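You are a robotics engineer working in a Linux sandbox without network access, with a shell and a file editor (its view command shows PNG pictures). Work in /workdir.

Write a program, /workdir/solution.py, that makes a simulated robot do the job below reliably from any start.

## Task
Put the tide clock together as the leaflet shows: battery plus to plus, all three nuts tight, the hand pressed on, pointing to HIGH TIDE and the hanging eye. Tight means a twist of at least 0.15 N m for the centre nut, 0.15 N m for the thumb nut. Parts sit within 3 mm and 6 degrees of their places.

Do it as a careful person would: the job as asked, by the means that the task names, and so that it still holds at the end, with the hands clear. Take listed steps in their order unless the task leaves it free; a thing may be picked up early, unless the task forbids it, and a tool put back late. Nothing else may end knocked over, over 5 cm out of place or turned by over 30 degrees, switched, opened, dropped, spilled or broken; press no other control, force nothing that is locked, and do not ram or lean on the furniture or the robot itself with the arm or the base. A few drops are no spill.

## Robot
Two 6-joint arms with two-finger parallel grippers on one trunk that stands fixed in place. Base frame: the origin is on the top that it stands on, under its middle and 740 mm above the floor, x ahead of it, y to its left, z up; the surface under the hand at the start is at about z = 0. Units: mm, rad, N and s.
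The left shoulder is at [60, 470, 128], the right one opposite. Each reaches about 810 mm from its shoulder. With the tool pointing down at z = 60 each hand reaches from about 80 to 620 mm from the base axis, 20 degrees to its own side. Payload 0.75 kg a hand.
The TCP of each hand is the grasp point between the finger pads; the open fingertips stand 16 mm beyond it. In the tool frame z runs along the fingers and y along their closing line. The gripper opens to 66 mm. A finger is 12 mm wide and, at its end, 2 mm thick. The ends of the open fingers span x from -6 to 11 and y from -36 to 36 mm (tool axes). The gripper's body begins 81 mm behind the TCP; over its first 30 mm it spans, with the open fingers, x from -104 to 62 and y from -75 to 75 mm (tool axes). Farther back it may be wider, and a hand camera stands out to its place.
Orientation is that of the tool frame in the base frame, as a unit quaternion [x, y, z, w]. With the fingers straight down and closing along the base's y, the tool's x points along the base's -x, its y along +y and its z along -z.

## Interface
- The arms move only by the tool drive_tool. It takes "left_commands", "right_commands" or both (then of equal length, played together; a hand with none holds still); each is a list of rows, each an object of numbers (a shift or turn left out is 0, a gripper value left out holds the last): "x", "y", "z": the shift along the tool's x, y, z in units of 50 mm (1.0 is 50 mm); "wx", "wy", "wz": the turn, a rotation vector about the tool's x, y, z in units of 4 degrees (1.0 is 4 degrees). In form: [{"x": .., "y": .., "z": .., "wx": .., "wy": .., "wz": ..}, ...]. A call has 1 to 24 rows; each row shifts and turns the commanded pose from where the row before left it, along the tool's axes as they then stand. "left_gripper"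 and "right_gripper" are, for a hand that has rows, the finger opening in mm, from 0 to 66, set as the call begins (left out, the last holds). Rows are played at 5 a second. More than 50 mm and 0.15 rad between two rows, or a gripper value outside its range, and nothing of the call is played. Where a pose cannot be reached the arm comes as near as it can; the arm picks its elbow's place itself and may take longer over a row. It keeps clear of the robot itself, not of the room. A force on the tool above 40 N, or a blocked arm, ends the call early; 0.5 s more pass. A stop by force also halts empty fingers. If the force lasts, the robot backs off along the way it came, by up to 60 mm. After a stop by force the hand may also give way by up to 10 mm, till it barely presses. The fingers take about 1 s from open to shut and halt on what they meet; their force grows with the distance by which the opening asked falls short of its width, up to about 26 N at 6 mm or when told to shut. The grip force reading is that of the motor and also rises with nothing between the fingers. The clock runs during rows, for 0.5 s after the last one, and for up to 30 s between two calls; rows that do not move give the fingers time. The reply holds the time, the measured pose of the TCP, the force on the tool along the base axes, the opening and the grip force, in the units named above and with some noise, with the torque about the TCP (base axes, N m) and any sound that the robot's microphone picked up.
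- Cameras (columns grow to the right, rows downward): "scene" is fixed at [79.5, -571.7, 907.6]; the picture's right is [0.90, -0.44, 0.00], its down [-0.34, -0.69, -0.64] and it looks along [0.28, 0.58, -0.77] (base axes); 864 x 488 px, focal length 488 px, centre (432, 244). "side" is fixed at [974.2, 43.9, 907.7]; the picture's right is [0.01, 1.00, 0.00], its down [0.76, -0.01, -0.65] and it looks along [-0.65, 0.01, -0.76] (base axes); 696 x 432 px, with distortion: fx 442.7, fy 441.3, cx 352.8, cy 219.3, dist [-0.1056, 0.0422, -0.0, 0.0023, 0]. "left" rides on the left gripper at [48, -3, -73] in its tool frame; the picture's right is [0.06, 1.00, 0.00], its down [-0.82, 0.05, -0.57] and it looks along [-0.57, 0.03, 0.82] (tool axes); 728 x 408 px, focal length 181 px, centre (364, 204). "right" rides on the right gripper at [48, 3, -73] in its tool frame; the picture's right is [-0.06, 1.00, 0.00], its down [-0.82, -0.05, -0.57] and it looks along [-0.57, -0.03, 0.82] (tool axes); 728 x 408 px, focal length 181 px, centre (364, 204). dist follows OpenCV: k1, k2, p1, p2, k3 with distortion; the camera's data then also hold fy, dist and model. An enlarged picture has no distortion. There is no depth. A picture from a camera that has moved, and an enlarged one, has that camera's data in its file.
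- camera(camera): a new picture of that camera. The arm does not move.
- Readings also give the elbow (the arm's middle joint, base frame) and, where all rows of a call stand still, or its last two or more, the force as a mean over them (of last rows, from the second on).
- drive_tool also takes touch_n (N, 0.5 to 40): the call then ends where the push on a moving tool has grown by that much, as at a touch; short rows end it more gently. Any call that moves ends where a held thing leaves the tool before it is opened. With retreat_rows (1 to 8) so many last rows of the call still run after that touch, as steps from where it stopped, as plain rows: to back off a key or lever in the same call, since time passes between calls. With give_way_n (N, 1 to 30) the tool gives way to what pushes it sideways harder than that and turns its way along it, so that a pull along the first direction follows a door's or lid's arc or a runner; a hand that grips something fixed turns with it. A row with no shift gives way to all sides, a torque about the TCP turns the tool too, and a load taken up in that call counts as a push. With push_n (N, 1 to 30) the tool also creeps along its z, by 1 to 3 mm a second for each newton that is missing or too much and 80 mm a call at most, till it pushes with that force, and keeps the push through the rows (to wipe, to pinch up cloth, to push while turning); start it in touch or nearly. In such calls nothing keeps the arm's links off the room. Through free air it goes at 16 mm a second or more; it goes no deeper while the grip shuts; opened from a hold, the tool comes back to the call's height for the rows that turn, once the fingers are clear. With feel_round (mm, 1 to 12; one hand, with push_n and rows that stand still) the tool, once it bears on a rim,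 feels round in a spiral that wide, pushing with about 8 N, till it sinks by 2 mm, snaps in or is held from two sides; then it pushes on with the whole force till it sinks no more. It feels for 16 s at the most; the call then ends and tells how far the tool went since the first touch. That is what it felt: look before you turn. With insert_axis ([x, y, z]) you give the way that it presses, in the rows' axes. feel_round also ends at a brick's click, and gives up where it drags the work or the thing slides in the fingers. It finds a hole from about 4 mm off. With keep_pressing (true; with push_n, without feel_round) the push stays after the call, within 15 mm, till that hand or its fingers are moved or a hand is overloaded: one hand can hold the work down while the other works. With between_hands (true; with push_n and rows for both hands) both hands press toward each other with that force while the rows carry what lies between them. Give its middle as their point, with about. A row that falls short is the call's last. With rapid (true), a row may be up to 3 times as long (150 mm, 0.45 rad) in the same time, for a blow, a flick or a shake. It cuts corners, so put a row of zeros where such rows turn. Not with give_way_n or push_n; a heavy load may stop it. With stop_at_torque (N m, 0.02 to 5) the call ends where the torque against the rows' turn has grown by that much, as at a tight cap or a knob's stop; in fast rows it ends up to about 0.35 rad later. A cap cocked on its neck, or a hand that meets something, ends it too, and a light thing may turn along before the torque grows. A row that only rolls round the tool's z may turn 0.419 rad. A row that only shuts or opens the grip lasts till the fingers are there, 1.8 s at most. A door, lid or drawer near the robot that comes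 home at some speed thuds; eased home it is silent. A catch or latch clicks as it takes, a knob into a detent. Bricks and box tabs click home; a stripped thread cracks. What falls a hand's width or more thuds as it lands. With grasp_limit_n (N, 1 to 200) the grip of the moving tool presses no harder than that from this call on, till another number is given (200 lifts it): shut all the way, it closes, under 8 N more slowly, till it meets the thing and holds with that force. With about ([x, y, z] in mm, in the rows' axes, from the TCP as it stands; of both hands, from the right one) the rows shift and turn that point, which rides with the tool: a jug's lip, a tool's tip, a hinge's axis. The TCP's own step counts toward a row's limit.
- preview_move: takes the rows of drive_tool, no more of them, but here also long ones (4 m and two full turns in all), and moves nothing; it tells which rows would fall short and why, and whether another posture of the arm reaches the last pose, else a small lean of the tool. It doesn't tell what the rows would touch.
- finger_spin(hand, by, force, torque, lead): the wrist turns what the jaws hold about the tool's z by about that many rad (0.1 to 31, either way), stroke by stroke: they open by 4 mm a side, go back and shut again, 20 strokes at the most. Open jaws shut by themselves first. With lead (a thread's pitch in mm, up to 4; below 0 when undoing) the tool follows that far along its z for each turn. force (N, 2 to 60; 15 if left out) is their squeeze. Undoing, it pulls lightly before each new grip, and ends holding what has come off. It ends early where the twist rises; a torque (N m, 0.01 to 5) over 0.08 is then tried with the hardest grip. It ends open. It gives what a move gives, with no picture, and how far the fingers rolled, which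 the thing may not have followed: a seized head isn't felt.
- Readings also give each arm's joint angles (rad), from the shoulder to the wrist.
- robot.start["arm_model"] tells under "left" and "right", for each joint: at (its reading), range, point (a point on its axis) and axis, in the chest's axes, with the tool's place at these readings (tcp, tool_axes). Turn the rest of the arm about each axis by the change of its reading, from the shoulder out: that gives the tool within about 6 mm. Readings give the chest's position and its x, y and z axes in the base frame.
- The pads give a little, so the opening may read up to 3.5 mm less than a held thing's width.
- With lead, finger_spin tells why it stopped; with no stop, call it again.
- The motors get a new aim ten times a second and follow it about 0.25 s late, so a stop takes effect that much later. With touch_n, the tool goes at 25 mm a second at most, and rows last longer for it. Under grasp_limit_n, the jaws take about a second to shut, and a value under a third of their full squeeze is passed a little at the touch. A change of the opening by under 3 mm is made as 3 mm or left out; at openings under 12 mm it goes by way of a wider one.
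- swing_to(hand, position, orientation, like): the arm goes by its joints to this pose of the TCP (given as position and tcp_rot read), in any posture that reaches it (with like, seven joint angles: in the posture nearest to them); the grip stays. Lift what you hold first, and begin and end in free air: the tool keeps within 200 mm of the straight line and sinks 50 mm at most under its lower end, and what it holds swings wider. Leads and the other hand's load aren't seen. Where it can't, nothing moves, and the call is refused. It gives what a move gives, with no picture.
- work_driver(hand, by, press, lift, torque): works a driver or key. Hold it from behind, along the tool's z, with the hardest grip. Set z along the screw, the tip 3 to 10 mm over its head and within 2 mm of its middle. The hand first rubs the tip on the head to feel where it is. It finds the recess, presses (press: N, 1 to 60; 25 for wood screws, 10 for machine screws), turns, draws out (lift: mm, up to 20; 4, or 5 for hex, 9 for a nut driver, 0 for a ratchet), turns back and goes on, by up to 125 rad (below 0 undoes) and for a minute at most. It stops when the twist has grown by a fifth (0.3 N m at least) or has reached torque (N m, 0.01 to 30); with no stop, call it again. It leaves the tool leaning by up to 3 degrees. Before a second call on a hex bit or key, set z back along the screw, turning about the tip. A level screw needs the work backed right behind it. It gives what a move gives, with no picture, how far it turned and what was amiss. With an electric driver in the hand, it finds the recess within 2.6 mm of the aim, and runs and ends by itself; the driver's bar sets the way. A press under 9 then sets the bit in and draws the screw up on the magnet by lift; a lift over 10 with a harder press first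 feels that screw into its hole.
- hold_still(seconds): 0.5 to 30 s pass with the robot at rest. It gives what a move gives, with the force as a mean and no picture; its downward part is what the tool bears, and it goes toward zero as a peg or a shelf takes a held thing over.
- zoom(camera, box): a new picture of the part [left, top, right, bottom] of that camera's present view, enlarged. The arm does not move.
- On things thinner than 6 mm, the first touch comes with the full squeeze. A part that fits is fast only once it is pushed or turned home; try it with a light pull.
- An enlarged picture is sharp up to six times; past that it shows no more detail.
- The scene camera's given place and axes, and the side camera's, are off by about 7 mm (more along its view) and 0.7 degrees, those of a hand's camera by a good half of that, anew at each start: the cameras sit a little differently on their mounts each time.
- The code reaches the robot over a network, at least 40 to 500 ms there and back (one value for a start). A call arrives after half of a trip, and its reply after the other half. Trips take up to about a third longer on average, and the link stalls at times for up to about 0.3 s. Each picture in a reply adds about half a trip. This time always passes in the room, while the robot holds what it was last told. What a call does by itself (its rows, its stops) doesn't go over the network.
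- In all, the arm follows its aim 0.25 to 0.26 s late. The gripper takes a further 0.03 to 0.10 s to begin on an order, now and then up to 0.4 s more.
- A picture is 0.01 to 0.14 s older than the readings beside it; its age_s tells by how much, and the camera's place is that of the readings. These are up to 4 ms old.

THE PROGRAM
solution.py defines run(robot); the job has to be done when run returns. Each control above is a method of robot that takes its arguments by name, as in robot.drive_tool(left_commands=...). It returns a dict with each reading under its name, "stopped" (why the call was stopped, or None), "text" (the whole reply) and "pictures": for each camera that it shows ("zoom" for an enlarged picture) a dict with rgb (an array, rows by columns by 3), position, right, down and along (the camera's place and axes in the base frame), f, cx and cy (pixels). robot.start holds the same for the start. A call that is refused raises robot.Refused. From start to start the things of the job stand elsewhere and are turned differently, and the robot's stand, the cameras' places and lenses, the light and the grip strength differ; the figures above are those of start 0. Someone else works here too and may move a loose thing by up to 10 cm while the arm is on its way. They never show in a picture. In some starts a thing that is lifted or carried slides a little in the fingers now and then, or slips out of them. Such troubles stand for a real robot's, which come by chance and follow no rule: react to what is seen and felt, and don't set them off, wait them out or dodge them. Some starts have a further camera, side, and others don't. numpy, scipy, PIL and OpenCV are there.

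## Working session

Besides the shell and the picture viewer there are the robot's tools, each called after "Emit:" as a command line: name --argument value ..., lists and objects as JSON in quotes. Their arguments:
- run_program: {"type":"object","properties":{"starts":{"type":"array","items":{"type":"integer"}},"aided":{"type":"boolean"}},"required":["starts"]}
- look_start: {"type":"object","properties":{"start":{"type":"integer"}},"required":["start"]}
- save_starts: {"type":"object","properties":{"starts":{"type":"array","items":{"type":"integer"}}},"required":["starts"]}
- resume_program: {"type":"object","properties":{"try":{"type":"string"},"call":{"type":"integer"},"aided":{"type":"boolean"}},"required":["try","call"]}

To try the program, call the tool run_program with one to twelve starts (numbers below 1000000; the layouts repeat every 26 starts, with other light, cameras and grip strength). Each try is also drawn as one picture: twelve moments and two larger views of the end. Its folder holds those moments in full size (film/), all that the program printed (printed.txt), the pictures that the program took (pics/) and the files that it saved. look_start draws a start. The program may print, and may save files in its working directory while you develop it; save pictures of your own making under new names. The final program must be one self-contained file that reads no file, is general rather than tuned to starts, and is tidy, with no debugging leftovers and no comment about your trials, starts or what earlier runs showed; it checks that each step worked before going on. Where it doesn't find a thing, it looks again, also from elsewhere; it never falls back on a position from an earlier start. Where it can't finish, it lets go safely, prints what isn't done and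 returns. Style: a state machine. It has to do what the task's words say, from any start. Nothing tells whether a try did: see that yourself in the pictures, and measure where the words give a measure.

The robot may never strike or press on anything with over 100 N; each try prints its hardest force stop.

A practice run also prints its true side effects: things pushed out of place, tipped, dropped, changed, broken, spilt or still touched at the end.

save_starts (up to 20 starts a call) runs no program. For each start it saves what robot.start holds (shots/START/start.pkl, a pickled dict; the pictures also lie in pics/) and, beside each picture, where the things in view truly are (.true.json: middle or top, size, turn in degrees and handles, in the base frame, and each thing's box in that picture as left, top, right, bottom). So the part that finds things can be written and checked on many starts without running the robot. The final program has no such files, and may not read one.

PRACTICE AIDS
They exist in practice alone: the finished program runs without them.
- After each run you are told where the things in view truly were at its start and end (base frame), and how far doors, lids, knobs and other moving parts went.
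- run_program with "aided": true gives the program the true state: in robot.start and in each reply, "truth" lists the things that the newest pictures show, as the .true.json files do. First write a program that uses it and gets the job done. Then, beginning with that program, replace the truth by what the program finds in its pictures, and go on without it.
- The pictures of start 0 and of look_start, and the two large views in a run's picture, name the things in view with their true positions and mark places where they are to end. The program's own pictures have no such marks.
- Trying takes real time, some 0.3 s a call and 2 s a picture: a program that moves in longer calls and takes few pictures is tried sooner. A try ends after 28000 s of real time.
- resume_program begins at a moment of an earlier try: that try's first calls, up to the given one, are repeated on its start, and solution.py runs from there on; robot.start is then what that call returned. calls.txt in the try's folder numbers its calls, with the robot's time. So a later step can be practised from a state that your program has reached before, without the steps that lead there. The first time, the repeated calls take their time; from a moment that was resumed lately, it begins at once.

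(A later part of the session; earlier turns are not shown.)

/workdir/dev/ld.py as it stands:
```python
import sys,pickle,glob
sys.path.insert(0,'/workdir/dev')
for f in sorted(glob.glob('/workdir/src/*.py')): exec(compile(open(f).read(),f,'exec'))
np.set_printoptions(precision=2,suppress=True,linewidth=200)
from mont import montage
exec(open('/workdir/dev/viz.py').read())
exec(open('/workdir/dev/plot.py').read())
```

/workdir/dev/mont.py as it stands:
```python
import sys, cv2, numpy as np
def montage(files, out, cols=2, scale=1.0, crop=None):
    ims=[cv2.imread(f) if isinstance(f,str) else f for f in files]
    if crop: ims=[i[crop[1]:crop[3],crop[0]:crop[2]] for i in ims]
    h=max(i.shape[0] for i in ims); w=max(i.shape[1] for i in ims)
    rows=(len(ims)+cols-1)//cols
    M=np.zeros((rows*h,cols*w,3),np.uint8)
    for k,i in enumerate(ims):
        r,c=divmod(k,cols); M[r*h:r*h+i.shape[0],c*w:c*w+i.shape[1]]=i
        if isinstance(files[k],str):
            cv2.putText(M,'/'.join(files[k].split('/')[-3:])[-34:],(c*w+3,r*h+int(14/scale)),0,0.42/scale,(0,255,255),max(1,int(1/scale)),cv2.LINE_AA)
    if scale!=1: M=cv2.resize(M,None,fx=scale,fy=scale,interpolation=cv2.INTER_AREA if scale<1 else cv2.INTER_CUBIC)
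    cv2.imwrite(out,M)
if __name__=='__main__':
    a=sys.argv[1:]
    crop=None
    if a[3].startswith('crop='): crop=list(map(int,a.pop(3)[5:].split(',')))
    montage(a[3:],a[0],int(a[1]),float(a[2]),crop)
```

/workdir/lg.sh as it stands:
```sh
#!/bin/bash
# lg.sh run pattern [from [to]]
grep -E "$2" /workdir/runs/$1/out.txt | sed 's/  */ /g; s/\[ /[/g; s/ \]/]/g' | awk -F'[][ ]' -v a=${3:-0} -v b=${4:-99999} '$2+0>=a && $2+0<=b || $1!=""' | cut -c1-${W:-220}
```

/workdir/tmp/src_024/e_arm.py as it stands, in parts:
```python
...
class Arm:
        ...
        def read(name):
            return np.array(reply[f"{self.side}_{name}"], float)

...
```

View /workdir/runs/024_start28/film.png

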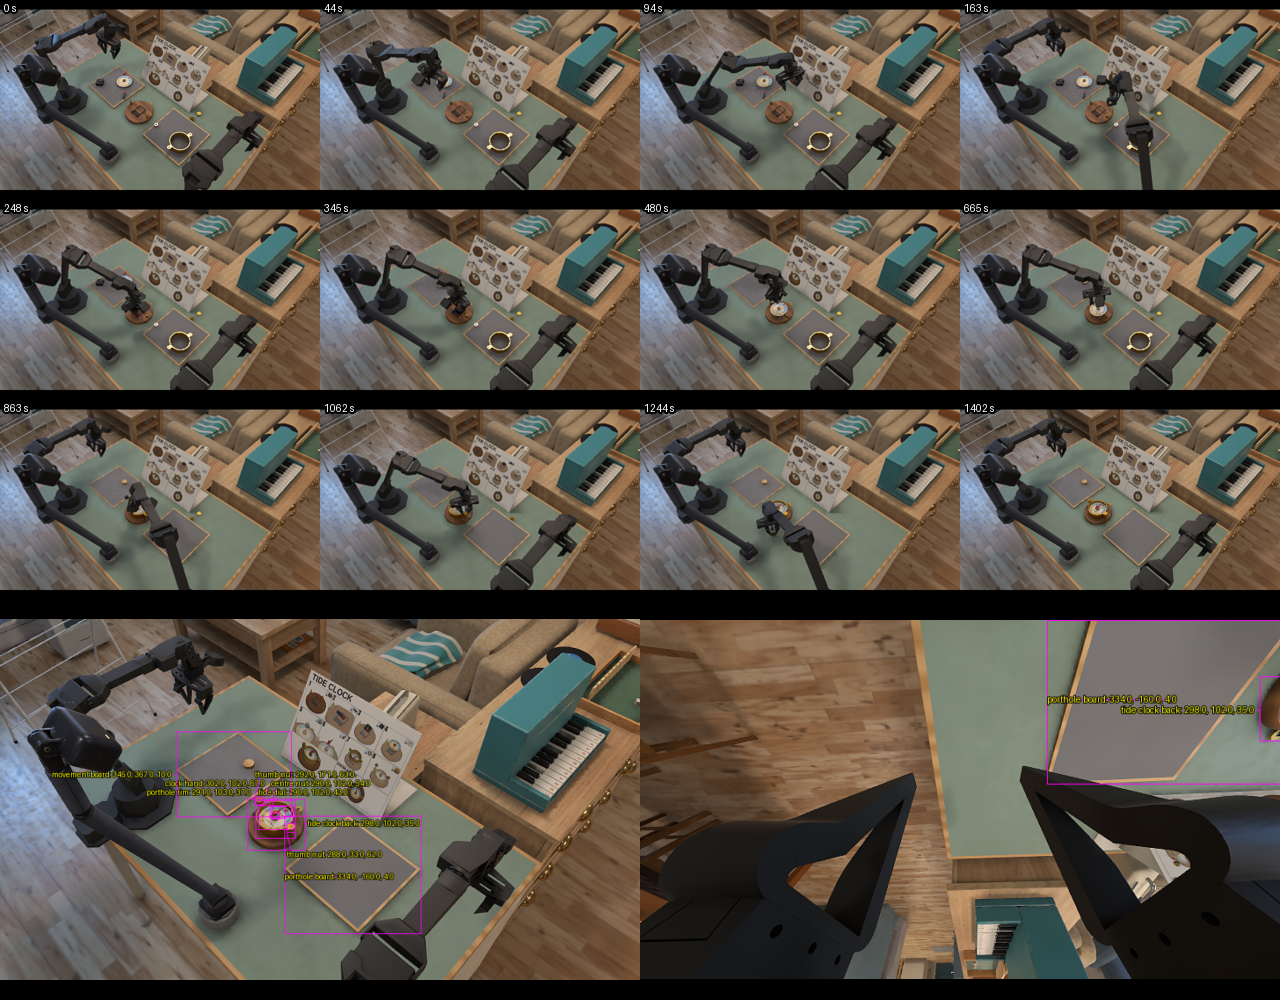

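```bash
cd /workdir && cat dev/plot.py | head -12; cat > tmp/t.py <<'E'
exec(open('/workdir/dev/ld.py').read())
D=np.concatenate([np.loadtxt(f) for f in glob.glob('runs/02[123]*/stiff.txt')])
D=D[np.abs(D[:,15])<4.5]
lag=(D[:,7:13]-D[:,1:7])*1e3
for side in (1,0):
  for lo,hi in zip(np.arange(.4,2.6,.2),np.arange(.6,2.8,.2)):
    m=(D[:,0]==side)&(D[:,9]>lo)&(D[:,9]<hi)
    if m.sum()>2: print(side,round(lo,1),m.sum(),*[np.percentile(lag[m,j],[5,50,95]).round().astype(int) for j in (0,1,2,4)])
E
python3 tmp/t.py; sed -n 434,440p runs/024_start29/calls.txt; W=150 ./lg.sh 024_start29 grip 434 440;  W=150 ./lg.sh 024_start27 . | grep -v "grip\|cand\|CHOOSE\|== SCREW\|descend\|roll -" | awk '/INSERT thumb/{f=1} f' | cut -c1-130 | head -42
```

```text
def plot(series,w=480,h=260,title=''):
    im=np.full((h,w,3),255,np.uint8);cols=[(0,0,0),(0,0,255),(0,160,0),(255,0,0),(200,0,200),(0,160,200)]
    series=[(np.arange(len(s)),np.array(s)) if not isinstance(s,tuple) else (np.array(s[0]),np.array(s[1])) for s in series]
    x0=min(s[0].min() for s in series);x1=max(s[0].max() for s in series);y0=min(s[1].min() for s in series);y1=max(s[1].max() for s in series)+1e-9
    for (x,y),c in zip(series,cols):
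        P=np.c_[10+(x-x0)/(x1-x0)*(w-20),h-10-(y-y0)/(y1-y0)*(h-30)].astype(np.int32)
        cv2.polylines(im,[P],False,c,1,cv2.LINE_AA)
        for p in P: cv2.circle(im,tuple(map(int,p)),1,c,-1)
    cv2.putText(im,f'{title} y {y0:.1f}..{y1:.1f} x {x0:.1f}..{x1:.1f}',(5,14),0,.45,(0,0,0),1,cv2.LINE_AA);return im
1 0.4 3 [3 3 4] [ 0  9 19] [-11   3  20] [-2 10 12]
1 0.6 6 [-2  1  3] [ 4 11 22] [-8  8 19] [-7  2  9]
1 0.8 13 [-6  1  5] [-1 10 45] [-9  4 18] [-9  1  9]
1 1.0 32 [-8 -3  6] [-11   0  45] [-4 28 42] [-24 -12   6]
1 1.2 18 [-3  1  4] [ 2 17 44] [ 2  9 17] [-6 -1  3]
1 1.4 95 [-6  0  4] [-3  5 42] [-6  5 21] [-11   0   9]
1 1.6 83 [-4 -1  2] [-4  5 21] [-7 -1 12] [ 0  5 12]
1 1.8 44 [-11  -2   6] [-3 21 35] [-6  1 14] [-6 -1  9]
1 2.0 28 [-4  0  5] [-2  3 32] [-3  1 10] [-7  2  7]
1 2.2 39 [-7  2  7] [-2  3 27] [-6 -1  6] [-6  3 10]
1 2.4 16 [-9 -2  7] [-5  5 22] [-10  -2  13] [-6  7 10]
0 0.4 17 [-2  4  5] [ 4 11 22] [11 26 33] [-16 -12   0]
0 0.6 23 [-2  2  4] [ 4 46 55] [-10  11  25] [-8  1 13]
0 0.8 5 [-4 -1  3] [ 4  6 38] [11 16 17] [-8 -5  4]
0 1.0 14 [-4 -1  5] [ 0  9 45] [-5 10 24] [-8  2 14]
0 1.2 12 [-6 -1  6] [ 6 31 43] [-6  3 21] [-9 -2  4]
0 1.4 24 [-5  2 12] [-1  9 43] [-6  8 21] [-9  0  8]
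0 1.6 8 [-11  -3   1] [ 1 20 41] [-3  2 15] [-1  1  8]
0 1.8 18 [-2  2  9] [ 0 23 33] [-10  -2   7] [-5  4 10]
434 839.8 s zoom
435 840.9 s drive_tool
436 842.8 s drive_tool
437 844.2 s drive_tool
438 845.6 s drive_tool
439 845.7 s zoom
440 851.1 s drive_tool
[436 843] grip 15 14.7
[438 846] grip 66 66.0
[459 888] ===== INSERT thumbnut cpu 127
[463 908] load thumb nut 0.86 change [0.16 0.08 0.2 0.08 -0.19 -0.] vs plan [-1.74 0.1 1.04 0.06 2.72 0.01] w 21.2
[463 908] stage0 off [0.09 -0.37 17.51 0.1 -0.28 3.57] [-0.2 1.7 1.9]
[464 909] stage sink off [-0.02 -0.55 13.11 0.07 -0.26 3.47] [0.3 1.5 2.2]
[465 910] stage sink off [-0.28 -0.11 8.8 0.18 -0.23 3.56] [-0.7 2.6 1.8]
[466 912] stage sink off [-0.08 -0.18 6.4 0.17 -0.22 3.58] [-0.9 0. 8.3]
[467 912] load thumb nut 0.87 change [-0.05 0.02 0. 0.12 0.34 -0.] vs plan [-1.69 0.15 1.03 0.34 2.48 0.01] w 21.2
[469 922] twist 5.5 off [0.03 -0.23 4.91 0.24 -0.04 4.01] F [-1.4 -3.2 1.6] Mz 0.02 lag 1 w 21.2 
[471 926] glance thumb nut True 0.74 123 [0. -69.2 61.1] [[90, -157, 7, -13], [252, -29, 68, 114]] [[256, 39, 43, -96]] [[263, 40,
[474 936] roll 5.5 0.0 tip [-0.02 -68.92 64.23] F [0.7 1.3 2.7] Mz 0.01 lag 12 w 21.2 
[476 940] glance thumb nut True 0.77 127 [0.02 -69.34 60.27] [[90, -157, 7, -13], [252, -29, 67, 159]] [[256, 39, 43, -96]] [[263,
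[479 950] roll 5.5 0.0 tip [-0.33 -69.3 63.63] F [1.8 3.5 5.] Mz 0.02 lag 5 w 21.2 
[481 956] glance thumb nut True 0.72 120 [0.01 -69.21 59.13] [[90, -157, 7, -13], [252, -29, 66, -156]] [[256, 39, 43, -96]] [[263
[483 962] roll 5.5 0.0 tip [-0.15 -69.4 62.73] F [1.1 2.7 6.4] Mz 0.03 lag 10 w 21.2 
[485 968] glance thumb nut True 0.74 123 [0.05 -69.56 58.42] [[90, -157, 7, -13], [252, -29, 65, -110]] [[256, 39, 43, -96]] [[263
[487 975] roll 5.5 0.0 tip [-0.43 -70.54 61.04] F [-2.1 -2.1 4.2] Mz 0.05 lag 12 w 21.2 
[489 979] glance thumb nut True 0.75 125 [-0.25 -69.66 57.65] [[90, -157, 7, -13], [252, -30, 64, -65]] [[256, 38, 43, -97]] [[264
[491 986] roll 5.5 0.0 tip [-0.56 -70.36 60.33] F [0. -1.1 1.5] Mz 0.05 lag 12 w 21.2 
[493 990] glance thumb nut True 0.66 95 [-0.47 -70.49 56.76] [[90, -157, 7, -13], [251, -30, 63, -19]] [[256, 38, 43, -97]] [[264,
[495 996] roll 2.36 0.0 tip [-1.37 -70.5 59.63] F [-0.2 1.1 1.5] Mz 0.06 lag 6 w 21.2 
[497 998] glance thumb nut True 0.74 100 [-1.12 -72.26 56.39] [[90, -157, 7, -13], [251, -32, 63, -154]] [[258, 36, 43, -99]] [[26
[497 998] ===== TIGHTEN thumbnut cpu 129
[500 1004] stage bear tip [-4.14 -75.24 59.63] [-0.1 2.8 13.1]
[500 1004] bear 12.0 tip [-4.14 -75.24 59.63] F [-0.1 2.8 13.1] Mz 0.02 lag -7 w 21.2 
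[501 1005] twist 0.25 tip [-4.89 -74.77 59.53] F [-0.4 -0.3 4.1] Mz 0.05 lag 2 w 21.2 
[502 1007] twist 0.25 tip [-5.58 -73.72 59.44] F [-1.2 -1.3 5.4] Mz 0.04 lag 4 w 21.2 
[503 1008] twist 0.25 tip [-5.63 -72.6 59.34] F [-1. 0.9 5.8] Mz 0.05 lag 3 w 21.2 
[504 1010] twist 0.25 tip [-5.89 -71.86 59.35] F [-1.5 0.7 4.5] Mz 0.08 lag 8 w 21.2 
[505 1012] twist 0.25 tip [-5.61 -71.15 59.24] F [-1.5 0. 5.6] Mz 0.06 lag 10 w 21.2 
[506 1013] twist 0.25 tip [-5.33 -70.41 59.15] F [-1.1 -0.6 5.8] Mz 0.05 lag 6 w 21.2 
[507 1015] twist 0.25 tip [-4.68 -69.8 59.24] F [-2.4 -0.7 5.2] Mz 0.06 lag 9 w 21.2 
[508 1016] twist 0.25 tip [-3.96 -69.49 59.04] F [-0.8 1.4 4.9] Mz 0.04 lag 4 w 21.2 
[509 1018] twist 0.25 tip [-2.9 -69.36 59.04] F [-0.7 1.6 3.2] Mz 0.04 lag 8 w 21.2 
[510 1019] twist 0.25 tip [-2.17 -69.31 59.34] F [-1.1 0.6 5.5] Mz 0.07 lag 2 w 21.2 
[511 1021] twist 0.25 tip [-0.96 -69.51 59.04] F [1.6 3.4 10.3] Mz 0.06 lag 2 w 21.2 
[512 1022] twist 0.25 tip [0.19 -70.18 59.23] F [0.8 2.2 8.4] Mz 0.11 lag 7 w 21.2 
[513 1024] twist 0.25 tip [0.94 -70.55 59.03] F [1.1 1.8 8.8] Mz 0.23 lag 12 w 21.2 
[514 1025] twist 0.1 tip [1.3 -70.86 58.93] F [1.3 1.6 9.1] Mz 0.25 lag 14 w 21.2 
[515 1027] twist 0.08 tip [1.57 -71.23 58.82] F [1.9 2.7 9.4] Mz 0.31 lag 19 w 21.4 
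[517 1029] twist 0.06 tip [1.78 -71.42 58.82] F [1.2 1.9 10.1] Mz 0.35 lag 23 w 21.4 
[523 1036] glance back True 0.72 463 [4.65 -4.84 0.16 0. 0. -5.55]
[523 1036] ===== LOCATE thumbnut cpu 141
```

```bash
cd /workdir && ls && wc -l src/*.py dev/*.py && cat mk.sh lg.sh
```

```text
dev
lg.sh
lx.sh
mk.sh
pics
runs
shots
solution.py
src
start0
tmp
   133 src/a_geometry.py
   241 src/b_vision.py
   182 src/c_shapes.py
   163 src/d_parts.py
   141 src/d_search.py
   347 src/e_arm.py
    66 src/f_calib.py
   213 src/g_bench.py
   386 src/h_job.py
    15 dev/c1.py
    32 dev/c2.py
    18 dev/c3.py
    10 dev/data.py
    22 dev/e1.py
    28 dev/e2.py
    37 dev/e3.py
    24 dev/e4.py
    42 dev/e5.py
    31 dev/e6.py
    38 dev/e7.py
    62 dev/e8.py
     5 dev/ed.py
    50 dev/explib.py
    85 dev/harness.py
    27 dev/hooks.py
    17 dev/kin0.py
     7 dev/ld.py
    29 dev/m2.py
    49 dev/m_back.py
    33 dev/m_fing.py
    80 dev/m_parts.py
    18 dev/mont.py
     8 dev/off.py
     9 dev/plot.py
    13 dev/showtruth.py
    13 dev/t_det.py
    14 dev/t_fix.py
     6 dev/t_k.py
    15 dev/t_k2.py
    11 dev/t_mos.py
    10 dev/t_mov.py
    10 dev/t_peg.py
    24 dev/t_plan.py
    67 dev/viz.py
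    14 dev/x1.py
    11 dev/x2.py
    18 dev/x3.py
  2874 total
#!/bin/bash
# mk.sh [python lines appended]
cd /workdir; cat src/*.py dev/harness.py dev/hooks.py > solution.py; for a in "$@"; do if [ -f "$a" ]; then cat "$a"; else echo "$a"; fi >> solution.py; done; python3 -c "exec(open('solution.py').read()); make_parts()"
#!/bin/bash
# lg.sh run pattern [from [to]]
grep -E "$2" /workdir/runs/$1/out.txt | sed 's/  */ /g; s/\[ /[/g; s/ \]/]/g' | awk -F'[][ ]' -v a=${3:-0} -v b=${4:-99999} '$2+0>=a && $2+0<=b || $1!=""' | cut -c1-${W:-220}
```

```bash
cd /workdir && cat src/a_geometry.py src/b_vision.py
```

```text
from collections import Counter
from contextlib import suppress
from enum import Enum, auto
from functools import lru_cache
from itertools import product

import cv2
import numpy as np
from scipy.optimize import least_squares
from scipy.spatial.transform import Rotation

# ---------------------------------------------------------------- geometry

X, Y, Z = np.eye(3)
DEG = np.pi / 180
norm = np.linalg.norm


def unit(v):
    return v / norm(v, axis=-1, keepdims=True)


def wrap(angle, period=2 * np.pi):
    return (angle + period / 2) % period - period / 2


def turn(rotvec):
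    return cv2.Rodrigues(np.array(rotvec, float))[0]


def rotvec(R):
    return Rotation.from_matrix(R[:3, :3]).as_rotvec()


def pose(R=np.eye(3), p=(0, 0, 0)):
    T = np.eye(4)
    T[:3, :3], T[:3, 3] = R[:3, :3], p
    return T


def shift(x=0, y=0, z=0):
    return pose(p=(x, y, z))


def spin(axis, angle):
    return pose(turn(axis * angle))


def inv(T):
    return pose(T[:3, :3].T, -T[:3, 3] @ T[:3, :3])


def apply(T, points):
    return np.asarray(points, float) @ T[:3, :3].T + T[:3, 3]


def nudge(T, step):
    """T shifted by step[:3] and turned by step[3:], in its own axes."""
    return T @ pose(turn(step[3:]), step[:3])


def between(A, B):
    """The step that nudges A into B."""
    D = inv(A) @ B
    return np.r_[D[:3, 3], rotvec(D)]


def yaw_of(T):
    return np.arctan2(T[1, 0] - T[0, 1], T[0, 0] + T[1, 1])


def tilt_of(T):
    return np.arccos(np.clip(T[2, 2], -1, 1))


def upright(p, yaw=0.0):
    return pose(turn(Z * yaw), p)


# -------------------------------------------------------------- kinematics

SHOULDER = {"left": np.array([60.0, 470, 128]), "right": np.array([60.0, -470, 128])}
JOINT_SIGNS = {"left": np.array([-1, 1, 1, -1, 1, -1]), "right": np.ones(6)}
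UPPER_ARM, FOREARM, HAND_LENGTH = np.array([59.55, 0, 300]), 300.0, 199.7
JOINT_AXES = (Z, Y, Y, Z, Y, Z)
LINKS = (0 * Z, UPPER_ARM, FOREARM * Z, 0 * Z, 0 * Z, HAND_LENGTH * Z)
JOINT_LOW = np.array([-3.0, -1.75, 0.12, -3.0, -1.78, -3.0])
JOINT_HIGH = np.array([3.0, 1.18, 3.0, 3.0, 2.15, 3.0])
JOINT_STIFFNESS = np.array([150, 400, 550, 70, 140, 22])      # N m per rad
DOWN = spin(Y, np.pi)


def link_frames(side, q):
    """The frame at the far end of each link; the last one is the tool's."""
    T, frames = pose(p=SHOULDER[side]), []
    for axis, link, angle in zip(JOINT_AXES, LINKS, q):
        R = turn(axis * angle)
        T = T @ pose(R, R @ link)
        frames.append(T)
    return frames


def forward(side, q):
    return link_frames(side, q)[-1]


def inverse(side, T):
    """Elbow-up joint angles for a tool pose, or None if it is too far away."""
    wrist = T[:3, 3] - HAND_LENGTH * T[:3, 2] - SHOULDER[side]
    upper, reach = norm(UPPER_ARM), norm(wrist)
    cosine = (reach ** 2 - upper ** 2 - FOREARM ** 2) / (2 * upper * FOREARM)
    if abs(cosine) >= 1:
        return None
    bend, crank = np.arccos(cosine), np.arctan2(UPPER_ARM[0], UPPER_ARM[2])
    waist = np.arctan2(wrist[1], wrist[0])
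    shoulder = (np.arctan2(norm(wrist[:2]), wrist[2]) - crank
                - np.arctan2(FOREARM * np.sin(bend), upper + FOREARM * cosine))
    elbow = bend + crank
    W = (turn(Z * waist) @ turn(Y * (shoulder + elbow))).T @ T[:3, :3]
    return np.array([waist, shoulder, elbow, np.arctan2(W[1, 2], W[0, 2]),
                     np.arccos(np.clip(W[2, 2], -1, 1)), np.arctan2(W[2, 1], -W[2, 0])])


def within_limits(q):
    return q is not None and bool(np.all(q > JOINT_LOW) and np.all(q < JOINT_HIGH))


def jacobian(side, q, point):
    """Speed of a point riding on the tool, and the tool's rate of turn, per joint."""
    frames = link_frames(side, q)
    axes = np.array([T[:3, :3] @ axis for T, axis in zip(frames, JOINT_AXES)])
    pivots = np.array([SHOULDER[side]] + [T[:3, 3] for T in frames[:-1]])
    return np.c_[np.cross(axes, point - pivots), axes].T


# ------------------------------------------------------ fitting shapes to pictures

class Solid:
    """A convex body that hides edges: half spaces, a round wall, a bore."""

    def __init__(self, planes, centre=(0, 0), radius=None, bore=None):
        self.planes = np.array(planes, float)
        self.centre, self.radius, self.bore = np.array(centre, float), radius, bore

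    def distance(self, points):
        d = (points @ self.planes[:, :3].T - self.planes[:, 3]).max(1)
        if self.radius:
            r = norm(points[:, :2] - self.centre, axis=1)
            d = np.maximum(d, np.maximum(r - self.radius, self.bore - r) if self.bore else r - self.radius)
        return d

    def _chord(self, start, way, radius):
        p, d = start[:, :2] - self.centre, way[:, :2]
        a, b = (d * d).sum(1) + 1e-12, (p * d).sum(1)
        root = np.sqrt(np.maximum(b * b - a * ((p * p).sum(1) - radius ** 2), 0))
        return (-b - root) / a, (-b + root) / a

    def hides(self, points, eye, skin=0.08):
        way = eye - points
        room = self.planes[:, 3] - skin - points @ self.planes[:, :3].T
        rate = way @ self.planes[:, :3].T
        t = room / np.where(np.abs(rate) < 1e-9, 1e-9, rate)
        enter = np.where(rate <= -1e-9, t, 0).max(1).clip(0)
        leave = np.where(rate > -1e-9, t, 1).min(1).clip(max=1)
        if self.radius:
            a, b = self._chord(points, way, self.radius - skin)
            enter, leave = np.maximum(enter, a), np.minimum(leave, b)
        hidden = leave > enter
        if self.bore:
            a, b = self._chord(points, way, self.bore + skin)
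            hidden &= (enter < a) | (leave > b)
        return hidden


class Shape:
    """The edges of a part as sample points with tangents, its solids, and shapes mounted on it."""

    def __init__(self, spacing):
        self.spacing, self.solids, self.riders = spacing, [], []
        self.points, self.tangents = np.zeros((0, 3)), np.zeros((0, 3))
        self.flanks = np.zeros((0, 4))

    def _steps(self, length):
        n = max(2, int(length / self.spacing))
        return (np.arange(n) + 0.5) / n

    def _add(self, points, tangents):
        self.points = np.r_[self.points, points]
        self.tangents = np.r_[self.tangents, tangents]

    def line(self, a, b):
        a, b = np.array(a, float), np.array(b, float)
        t = self._steps(norm(b - a))
        self._add(a + np.outer(t, b - a), np.tile(unit(b - a), (len(t), 1)))

    def outline(self, corners, z):
        for a, b in zip(corners, corners[1:]):
            self.line((*a, z), (*b, z))

    def rectangle(self, x0, x1, y0, y1, z):
        self.outline([(x0, y0), (x1, y0), (x1, y1), (x0, y1), (x0, y0)], z)

    def circle(self, radius, z, centre=(0, 0), arc=(0, 2 * np.pi)):
        a = arc[0] + (arc[1] - arc[0]) * self._steps(radius * (arc[1] - arc[0]))
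        c, s = np.cos(a), np.sin(a)
        self._add(np.c_[centre[0] + radius * c, centre[1] + radius * s, 0 * a + z],
                  np.c_[-s, c, 0 * a])

    def flank(self, radius, z0, z1, centre=(0, 0)):
        """The two outlines of an upright cylinder, which follow the viewer."""
        z = z0 + (z1 - z0) * self._steps(z1 - z0)
        for r in (radius, -radius):
            self.flanks = np.r_[self.flanks, np.c_[np.tile(centre, (len(z), 1)), z, 0 * z + r]]

    def cylinder(self, radius, z0, z1, centre=(0, 0), bore=None):
        self.solids.append(Solid([(0, 0, 1, z1), (0, 0, -1, -z0)], centre, radius, bore))

    def drum(self, radius, z0, z1, centre=(0, 0)):
        """A cylinder with all its edges."""
        self.cylinder(radius, z0, z1, centre)
        self.flank(radius, z0, z1, centre)
        for z in (z0, z1):
            self.circle(radius, z, centre)

    def box(self, x0, x1, y0, y1, z0, z1):
        self.solids.append(Solid(np.c_[np.r_[np.eye(3), -np.eye(3)], [x1, y1, z1, -x0, -y0, -z0]]))

    def distance(self, points):
        return np.min([solid.distance(points) for solid in self.solids]
                      + [shape.distance(apply(inv(T), points)) for shape, T in self.riders], axis=0)

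    def hides(self, points, eye, skin=0.08, but=None):
        hidden = np.zeros(len(points), bool)
        for solid in self.solids:
            hidden |= solid.hides(points, eye, skin)
        for i, (shape, T) in enumerate(self.riders):
            if i != but:
                hidden |= shape.hides(apply(inv(T), points), apply(inv(T), eye), min(skin, -0.7))
        return hidden

    def seen_from(self, eye):
        axis, r = self.flanks[:, :3], self.flanks[:, 3:]
        way = (eye - axis) * [1, 1, 0]
        sine = np.clip(r / (norm(way, axis=1, keepdims=True) + 1e-9), -1, 1)
        way = unit(way + 1e-9 * X)
        rims = axis + r * (way * sine + np.cross(Z, way) * np.sqrt(1 - sine ** 2))
        rims = rims[np.abs(sine[:, 0]) < 0.8]
        points = np.r_[self.points, rims]
        tangents = np.r_[self.tangents, np.tile(Z, (len(rims), 1))]
        shown = ~self.hides(points, eye)
        points, tangents = points[shown], tangents[shown]
        for i, (shape, T) in enumerate(self.riders):
            edges, along = shape.seen_from(apply(inv(T), eye))
            shown = ~self.hides(apply(T, edges), eye, but=i)
            points, tangents = np.r_[points, apply(T, edges)[shown]], np.r_[tangents, along[shown] @ T[:3, :3].T]
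        return points, tangents


class View:
    """A picture, the pose of its camera, and the things that stand in its way."""

    def __init__(self, picture):
        self.rgb = np.ascontiguousarray(picture["rgb"], np.uint8)
        axes = np.array([picture[k] for k in ("right", "down", "along")], float).T
        self.T = pose(Rotation.from_matrix(axes).as_matrix(), picture["position"])
        self.f = float(picture["f"])
        self.centre = np.array([picture["cx"], picture["cy"]], float) - 0.5
        self.size = np.array(self.rgb.shape[1::-1])
        self.smooth = cv2.GaussianBlur(self.rgb.astype(np.float32), (0, 0), 0.8)
        self.screens = []

    def project(self, points):
        c = apply(inv(self.T), points)
        return self.f * c[..., :2] / np.maximum(c[..., 2:], 1e-3) + self.centre

    def ray(self, pixels):
        d = (np.asarray(pixels, float) - self.centre) / self.f
        return unit(d @ self.T[:3, :2].T + self.T[:3, 2])

    def on_level(self, pixels, z):
        d = self.ray(pixels)
        return self.T[:3, 3] + d * (z - self.T[2, 3]) / np.minimum(d[..., 2:], -1e-3)

    def shows(self, points, screens=(), border=3):
        uv = self.project(points)
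        shown = np.all((uv > border) & (uv < self.size - 1 - border), axis=1)
        for shape, T, margin in (*self.screens, *screens):
            local = inv(T)
            shown &= ~shape.hides(apply(local, points), apply(local, self.T[:3, 3]), -margin)
        return shown

    def sample(self, pixels):
        grid = np.asarray(pixels, np.float32)
        flat = cv2.remap(self.smooth, grid.reshape(len(grid), -1, 2), None, cv2.INTER_LINEAR,
                         borderMode=cv2.BORDER_REPLICATE)
        return flat.reshape(*grid.shape[:-1], 3)

    def edge_strength(self, pixels, normals, reach):
        """Contrast across the model's edge, at each pixel step along its normals."""
        along = normals[:, ::-1] * [1, -1]
        steps = np.arange(-reach - 2, reach + 3)[None, :, None, None]
        lanes = np.array([-1.5, 0, 1.5])[None, None, :, None]
        strip = self.sample(pixels[:, None, None] + steps * normals[:, None, None]
                            + lanes * along[:, None, None])
        mean = strip.mean(2)
        across = norm(mean[:, 2:] - mean[:, :-2], axis=2) / 2
        askew = norm(strip[:, 1:-1, 2] - strip[:, 1:-1, 0], axis=2) / 3
        return across, askew


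class Fit:
    """A fitted pose, how firmly the picture holds it, and the share of edges found."""

    def __init__(self, T, information=np.zeros((6, 6)), share=0.0, count=0):
        self.T, self.information, self.share, self.count = T, information, share, count


def spread(mm, degrees):
    """Information matrix of a pose known to so many mm and degrees, in its own axes."""
    return np.diag(np.r_[np.ones(3) * mm, np.ones(3) * degrees * DEG] ** -2.0)


def match_edges(view, shape, T, screens, reach_mm):
    """For each visible model point, the picture's three best edges across it."""
    points, tangents = shape.seen_from(apply(inv(T), view.T[:3, 3]))
    shown = view.shows(apply(T, points), screens)
    points, tangents = points[shown], tangents[shown]
    if len(points) < 8:
        return None
    uv = view.project(apply(T, points))
    normals = unit(view.project(apply(T, points + 0.01 * tangents)) - uv + 1e-12)[:, ::-1] * [1, -1]
    scale = view.f / np.median(apply(inv(view.T) @ T, points)[:, 2])
    reach = int(np.clip(reach_mm * scale, 3, 60))
    strength, askew = view.edge_strength(uv, normals, reach)
    before, here, after = strength[:, :-2], strength[:, 1:-1], strength[:, 2:]
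    peak = (here >= before) & (here > after) & (here > 1.2) & (askew[:, 1:-1] < 0.5 * here + 0.3)
    offsets = np.arange(-reach, reach + 1) + (before - after) / (2 * (before - 2 * here + after) - 1e-6)
    order = np.argsort(-here * peak, axis=1)[:, :3]
    power = np.take_along_axis(here * peak, order, 1)
    offsets = np.where(power > 0, np.take_along_axis(offsets, order, 1), 0)
    weights = np.sqrt(power / (power[:, :1] + 1e-6)) * power / (power + 3)
    return points, normals, (uv * normals).sum(1)[:, None] + offsets, weights, scale


def pixel_rates(view, T, points, normals):
    """How far each edge point moves across itself for a nudge of the part."""
    local = inv(view.T) @ T
    c = apply(local, points)
    g = np.c_[normals, -(normals * c[:, :2]).sum(1) / c[:, 2]] * view.f / c[:, 2:] @ local[:3, :3]
    return np.c_[g, np.cross(points, g)]


def fit(views, shape, guess, prior, reach=3.0, screens=(), expected=None):
    """Pull a shape onto the edges in the views, narrowing the search from `reach` mm."""
    T, expected = guess, guess if expected is None else expected
    for stage in np.geomspace(reach, 0.3, 2 + int(1.6 * np.log2(reach / 0.3))):
        matches = [(v, *m) for v in views if (m := match_edges(v, shape, T, screens, stage))]
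        if not matches:
            return Fit(guess)
        for _ in range(4):
            rates, misses, trust, found = [], [], [], []
            for view, points, normals, places, weights, scale in matches:
                gaps = places - (view.project(apply(T, points)) * normals).sum(1)[:, None]
                width = max(0.4 * stage * scale, 0.7)
                votes = weights / (1 + (gaps / width) ** 2) ** 2
                best = np.arange(len(gaps)), votes.argmax(1)
                rates.append(pixel_rates(view, T, points, normals))
                misses.append(gaps[best])
                trust.append(votes[best] / (2 * width) ** 2)
                found.append((weights[best] > 0.15) & (np.abs(gaps[best]) < 1.5 * width))
            J, r, w, found = (np.concatenate(a) for a in (rates, misses, trust, found))
            information = J.T @ (J * w[:, None])
            T = nudge(T, np.linalg.solve(information + prior, J.T @ (w * r) + prior @ between(T, expected)))
    return Fit(T, information, found.mean(), int(found.sum()))
```

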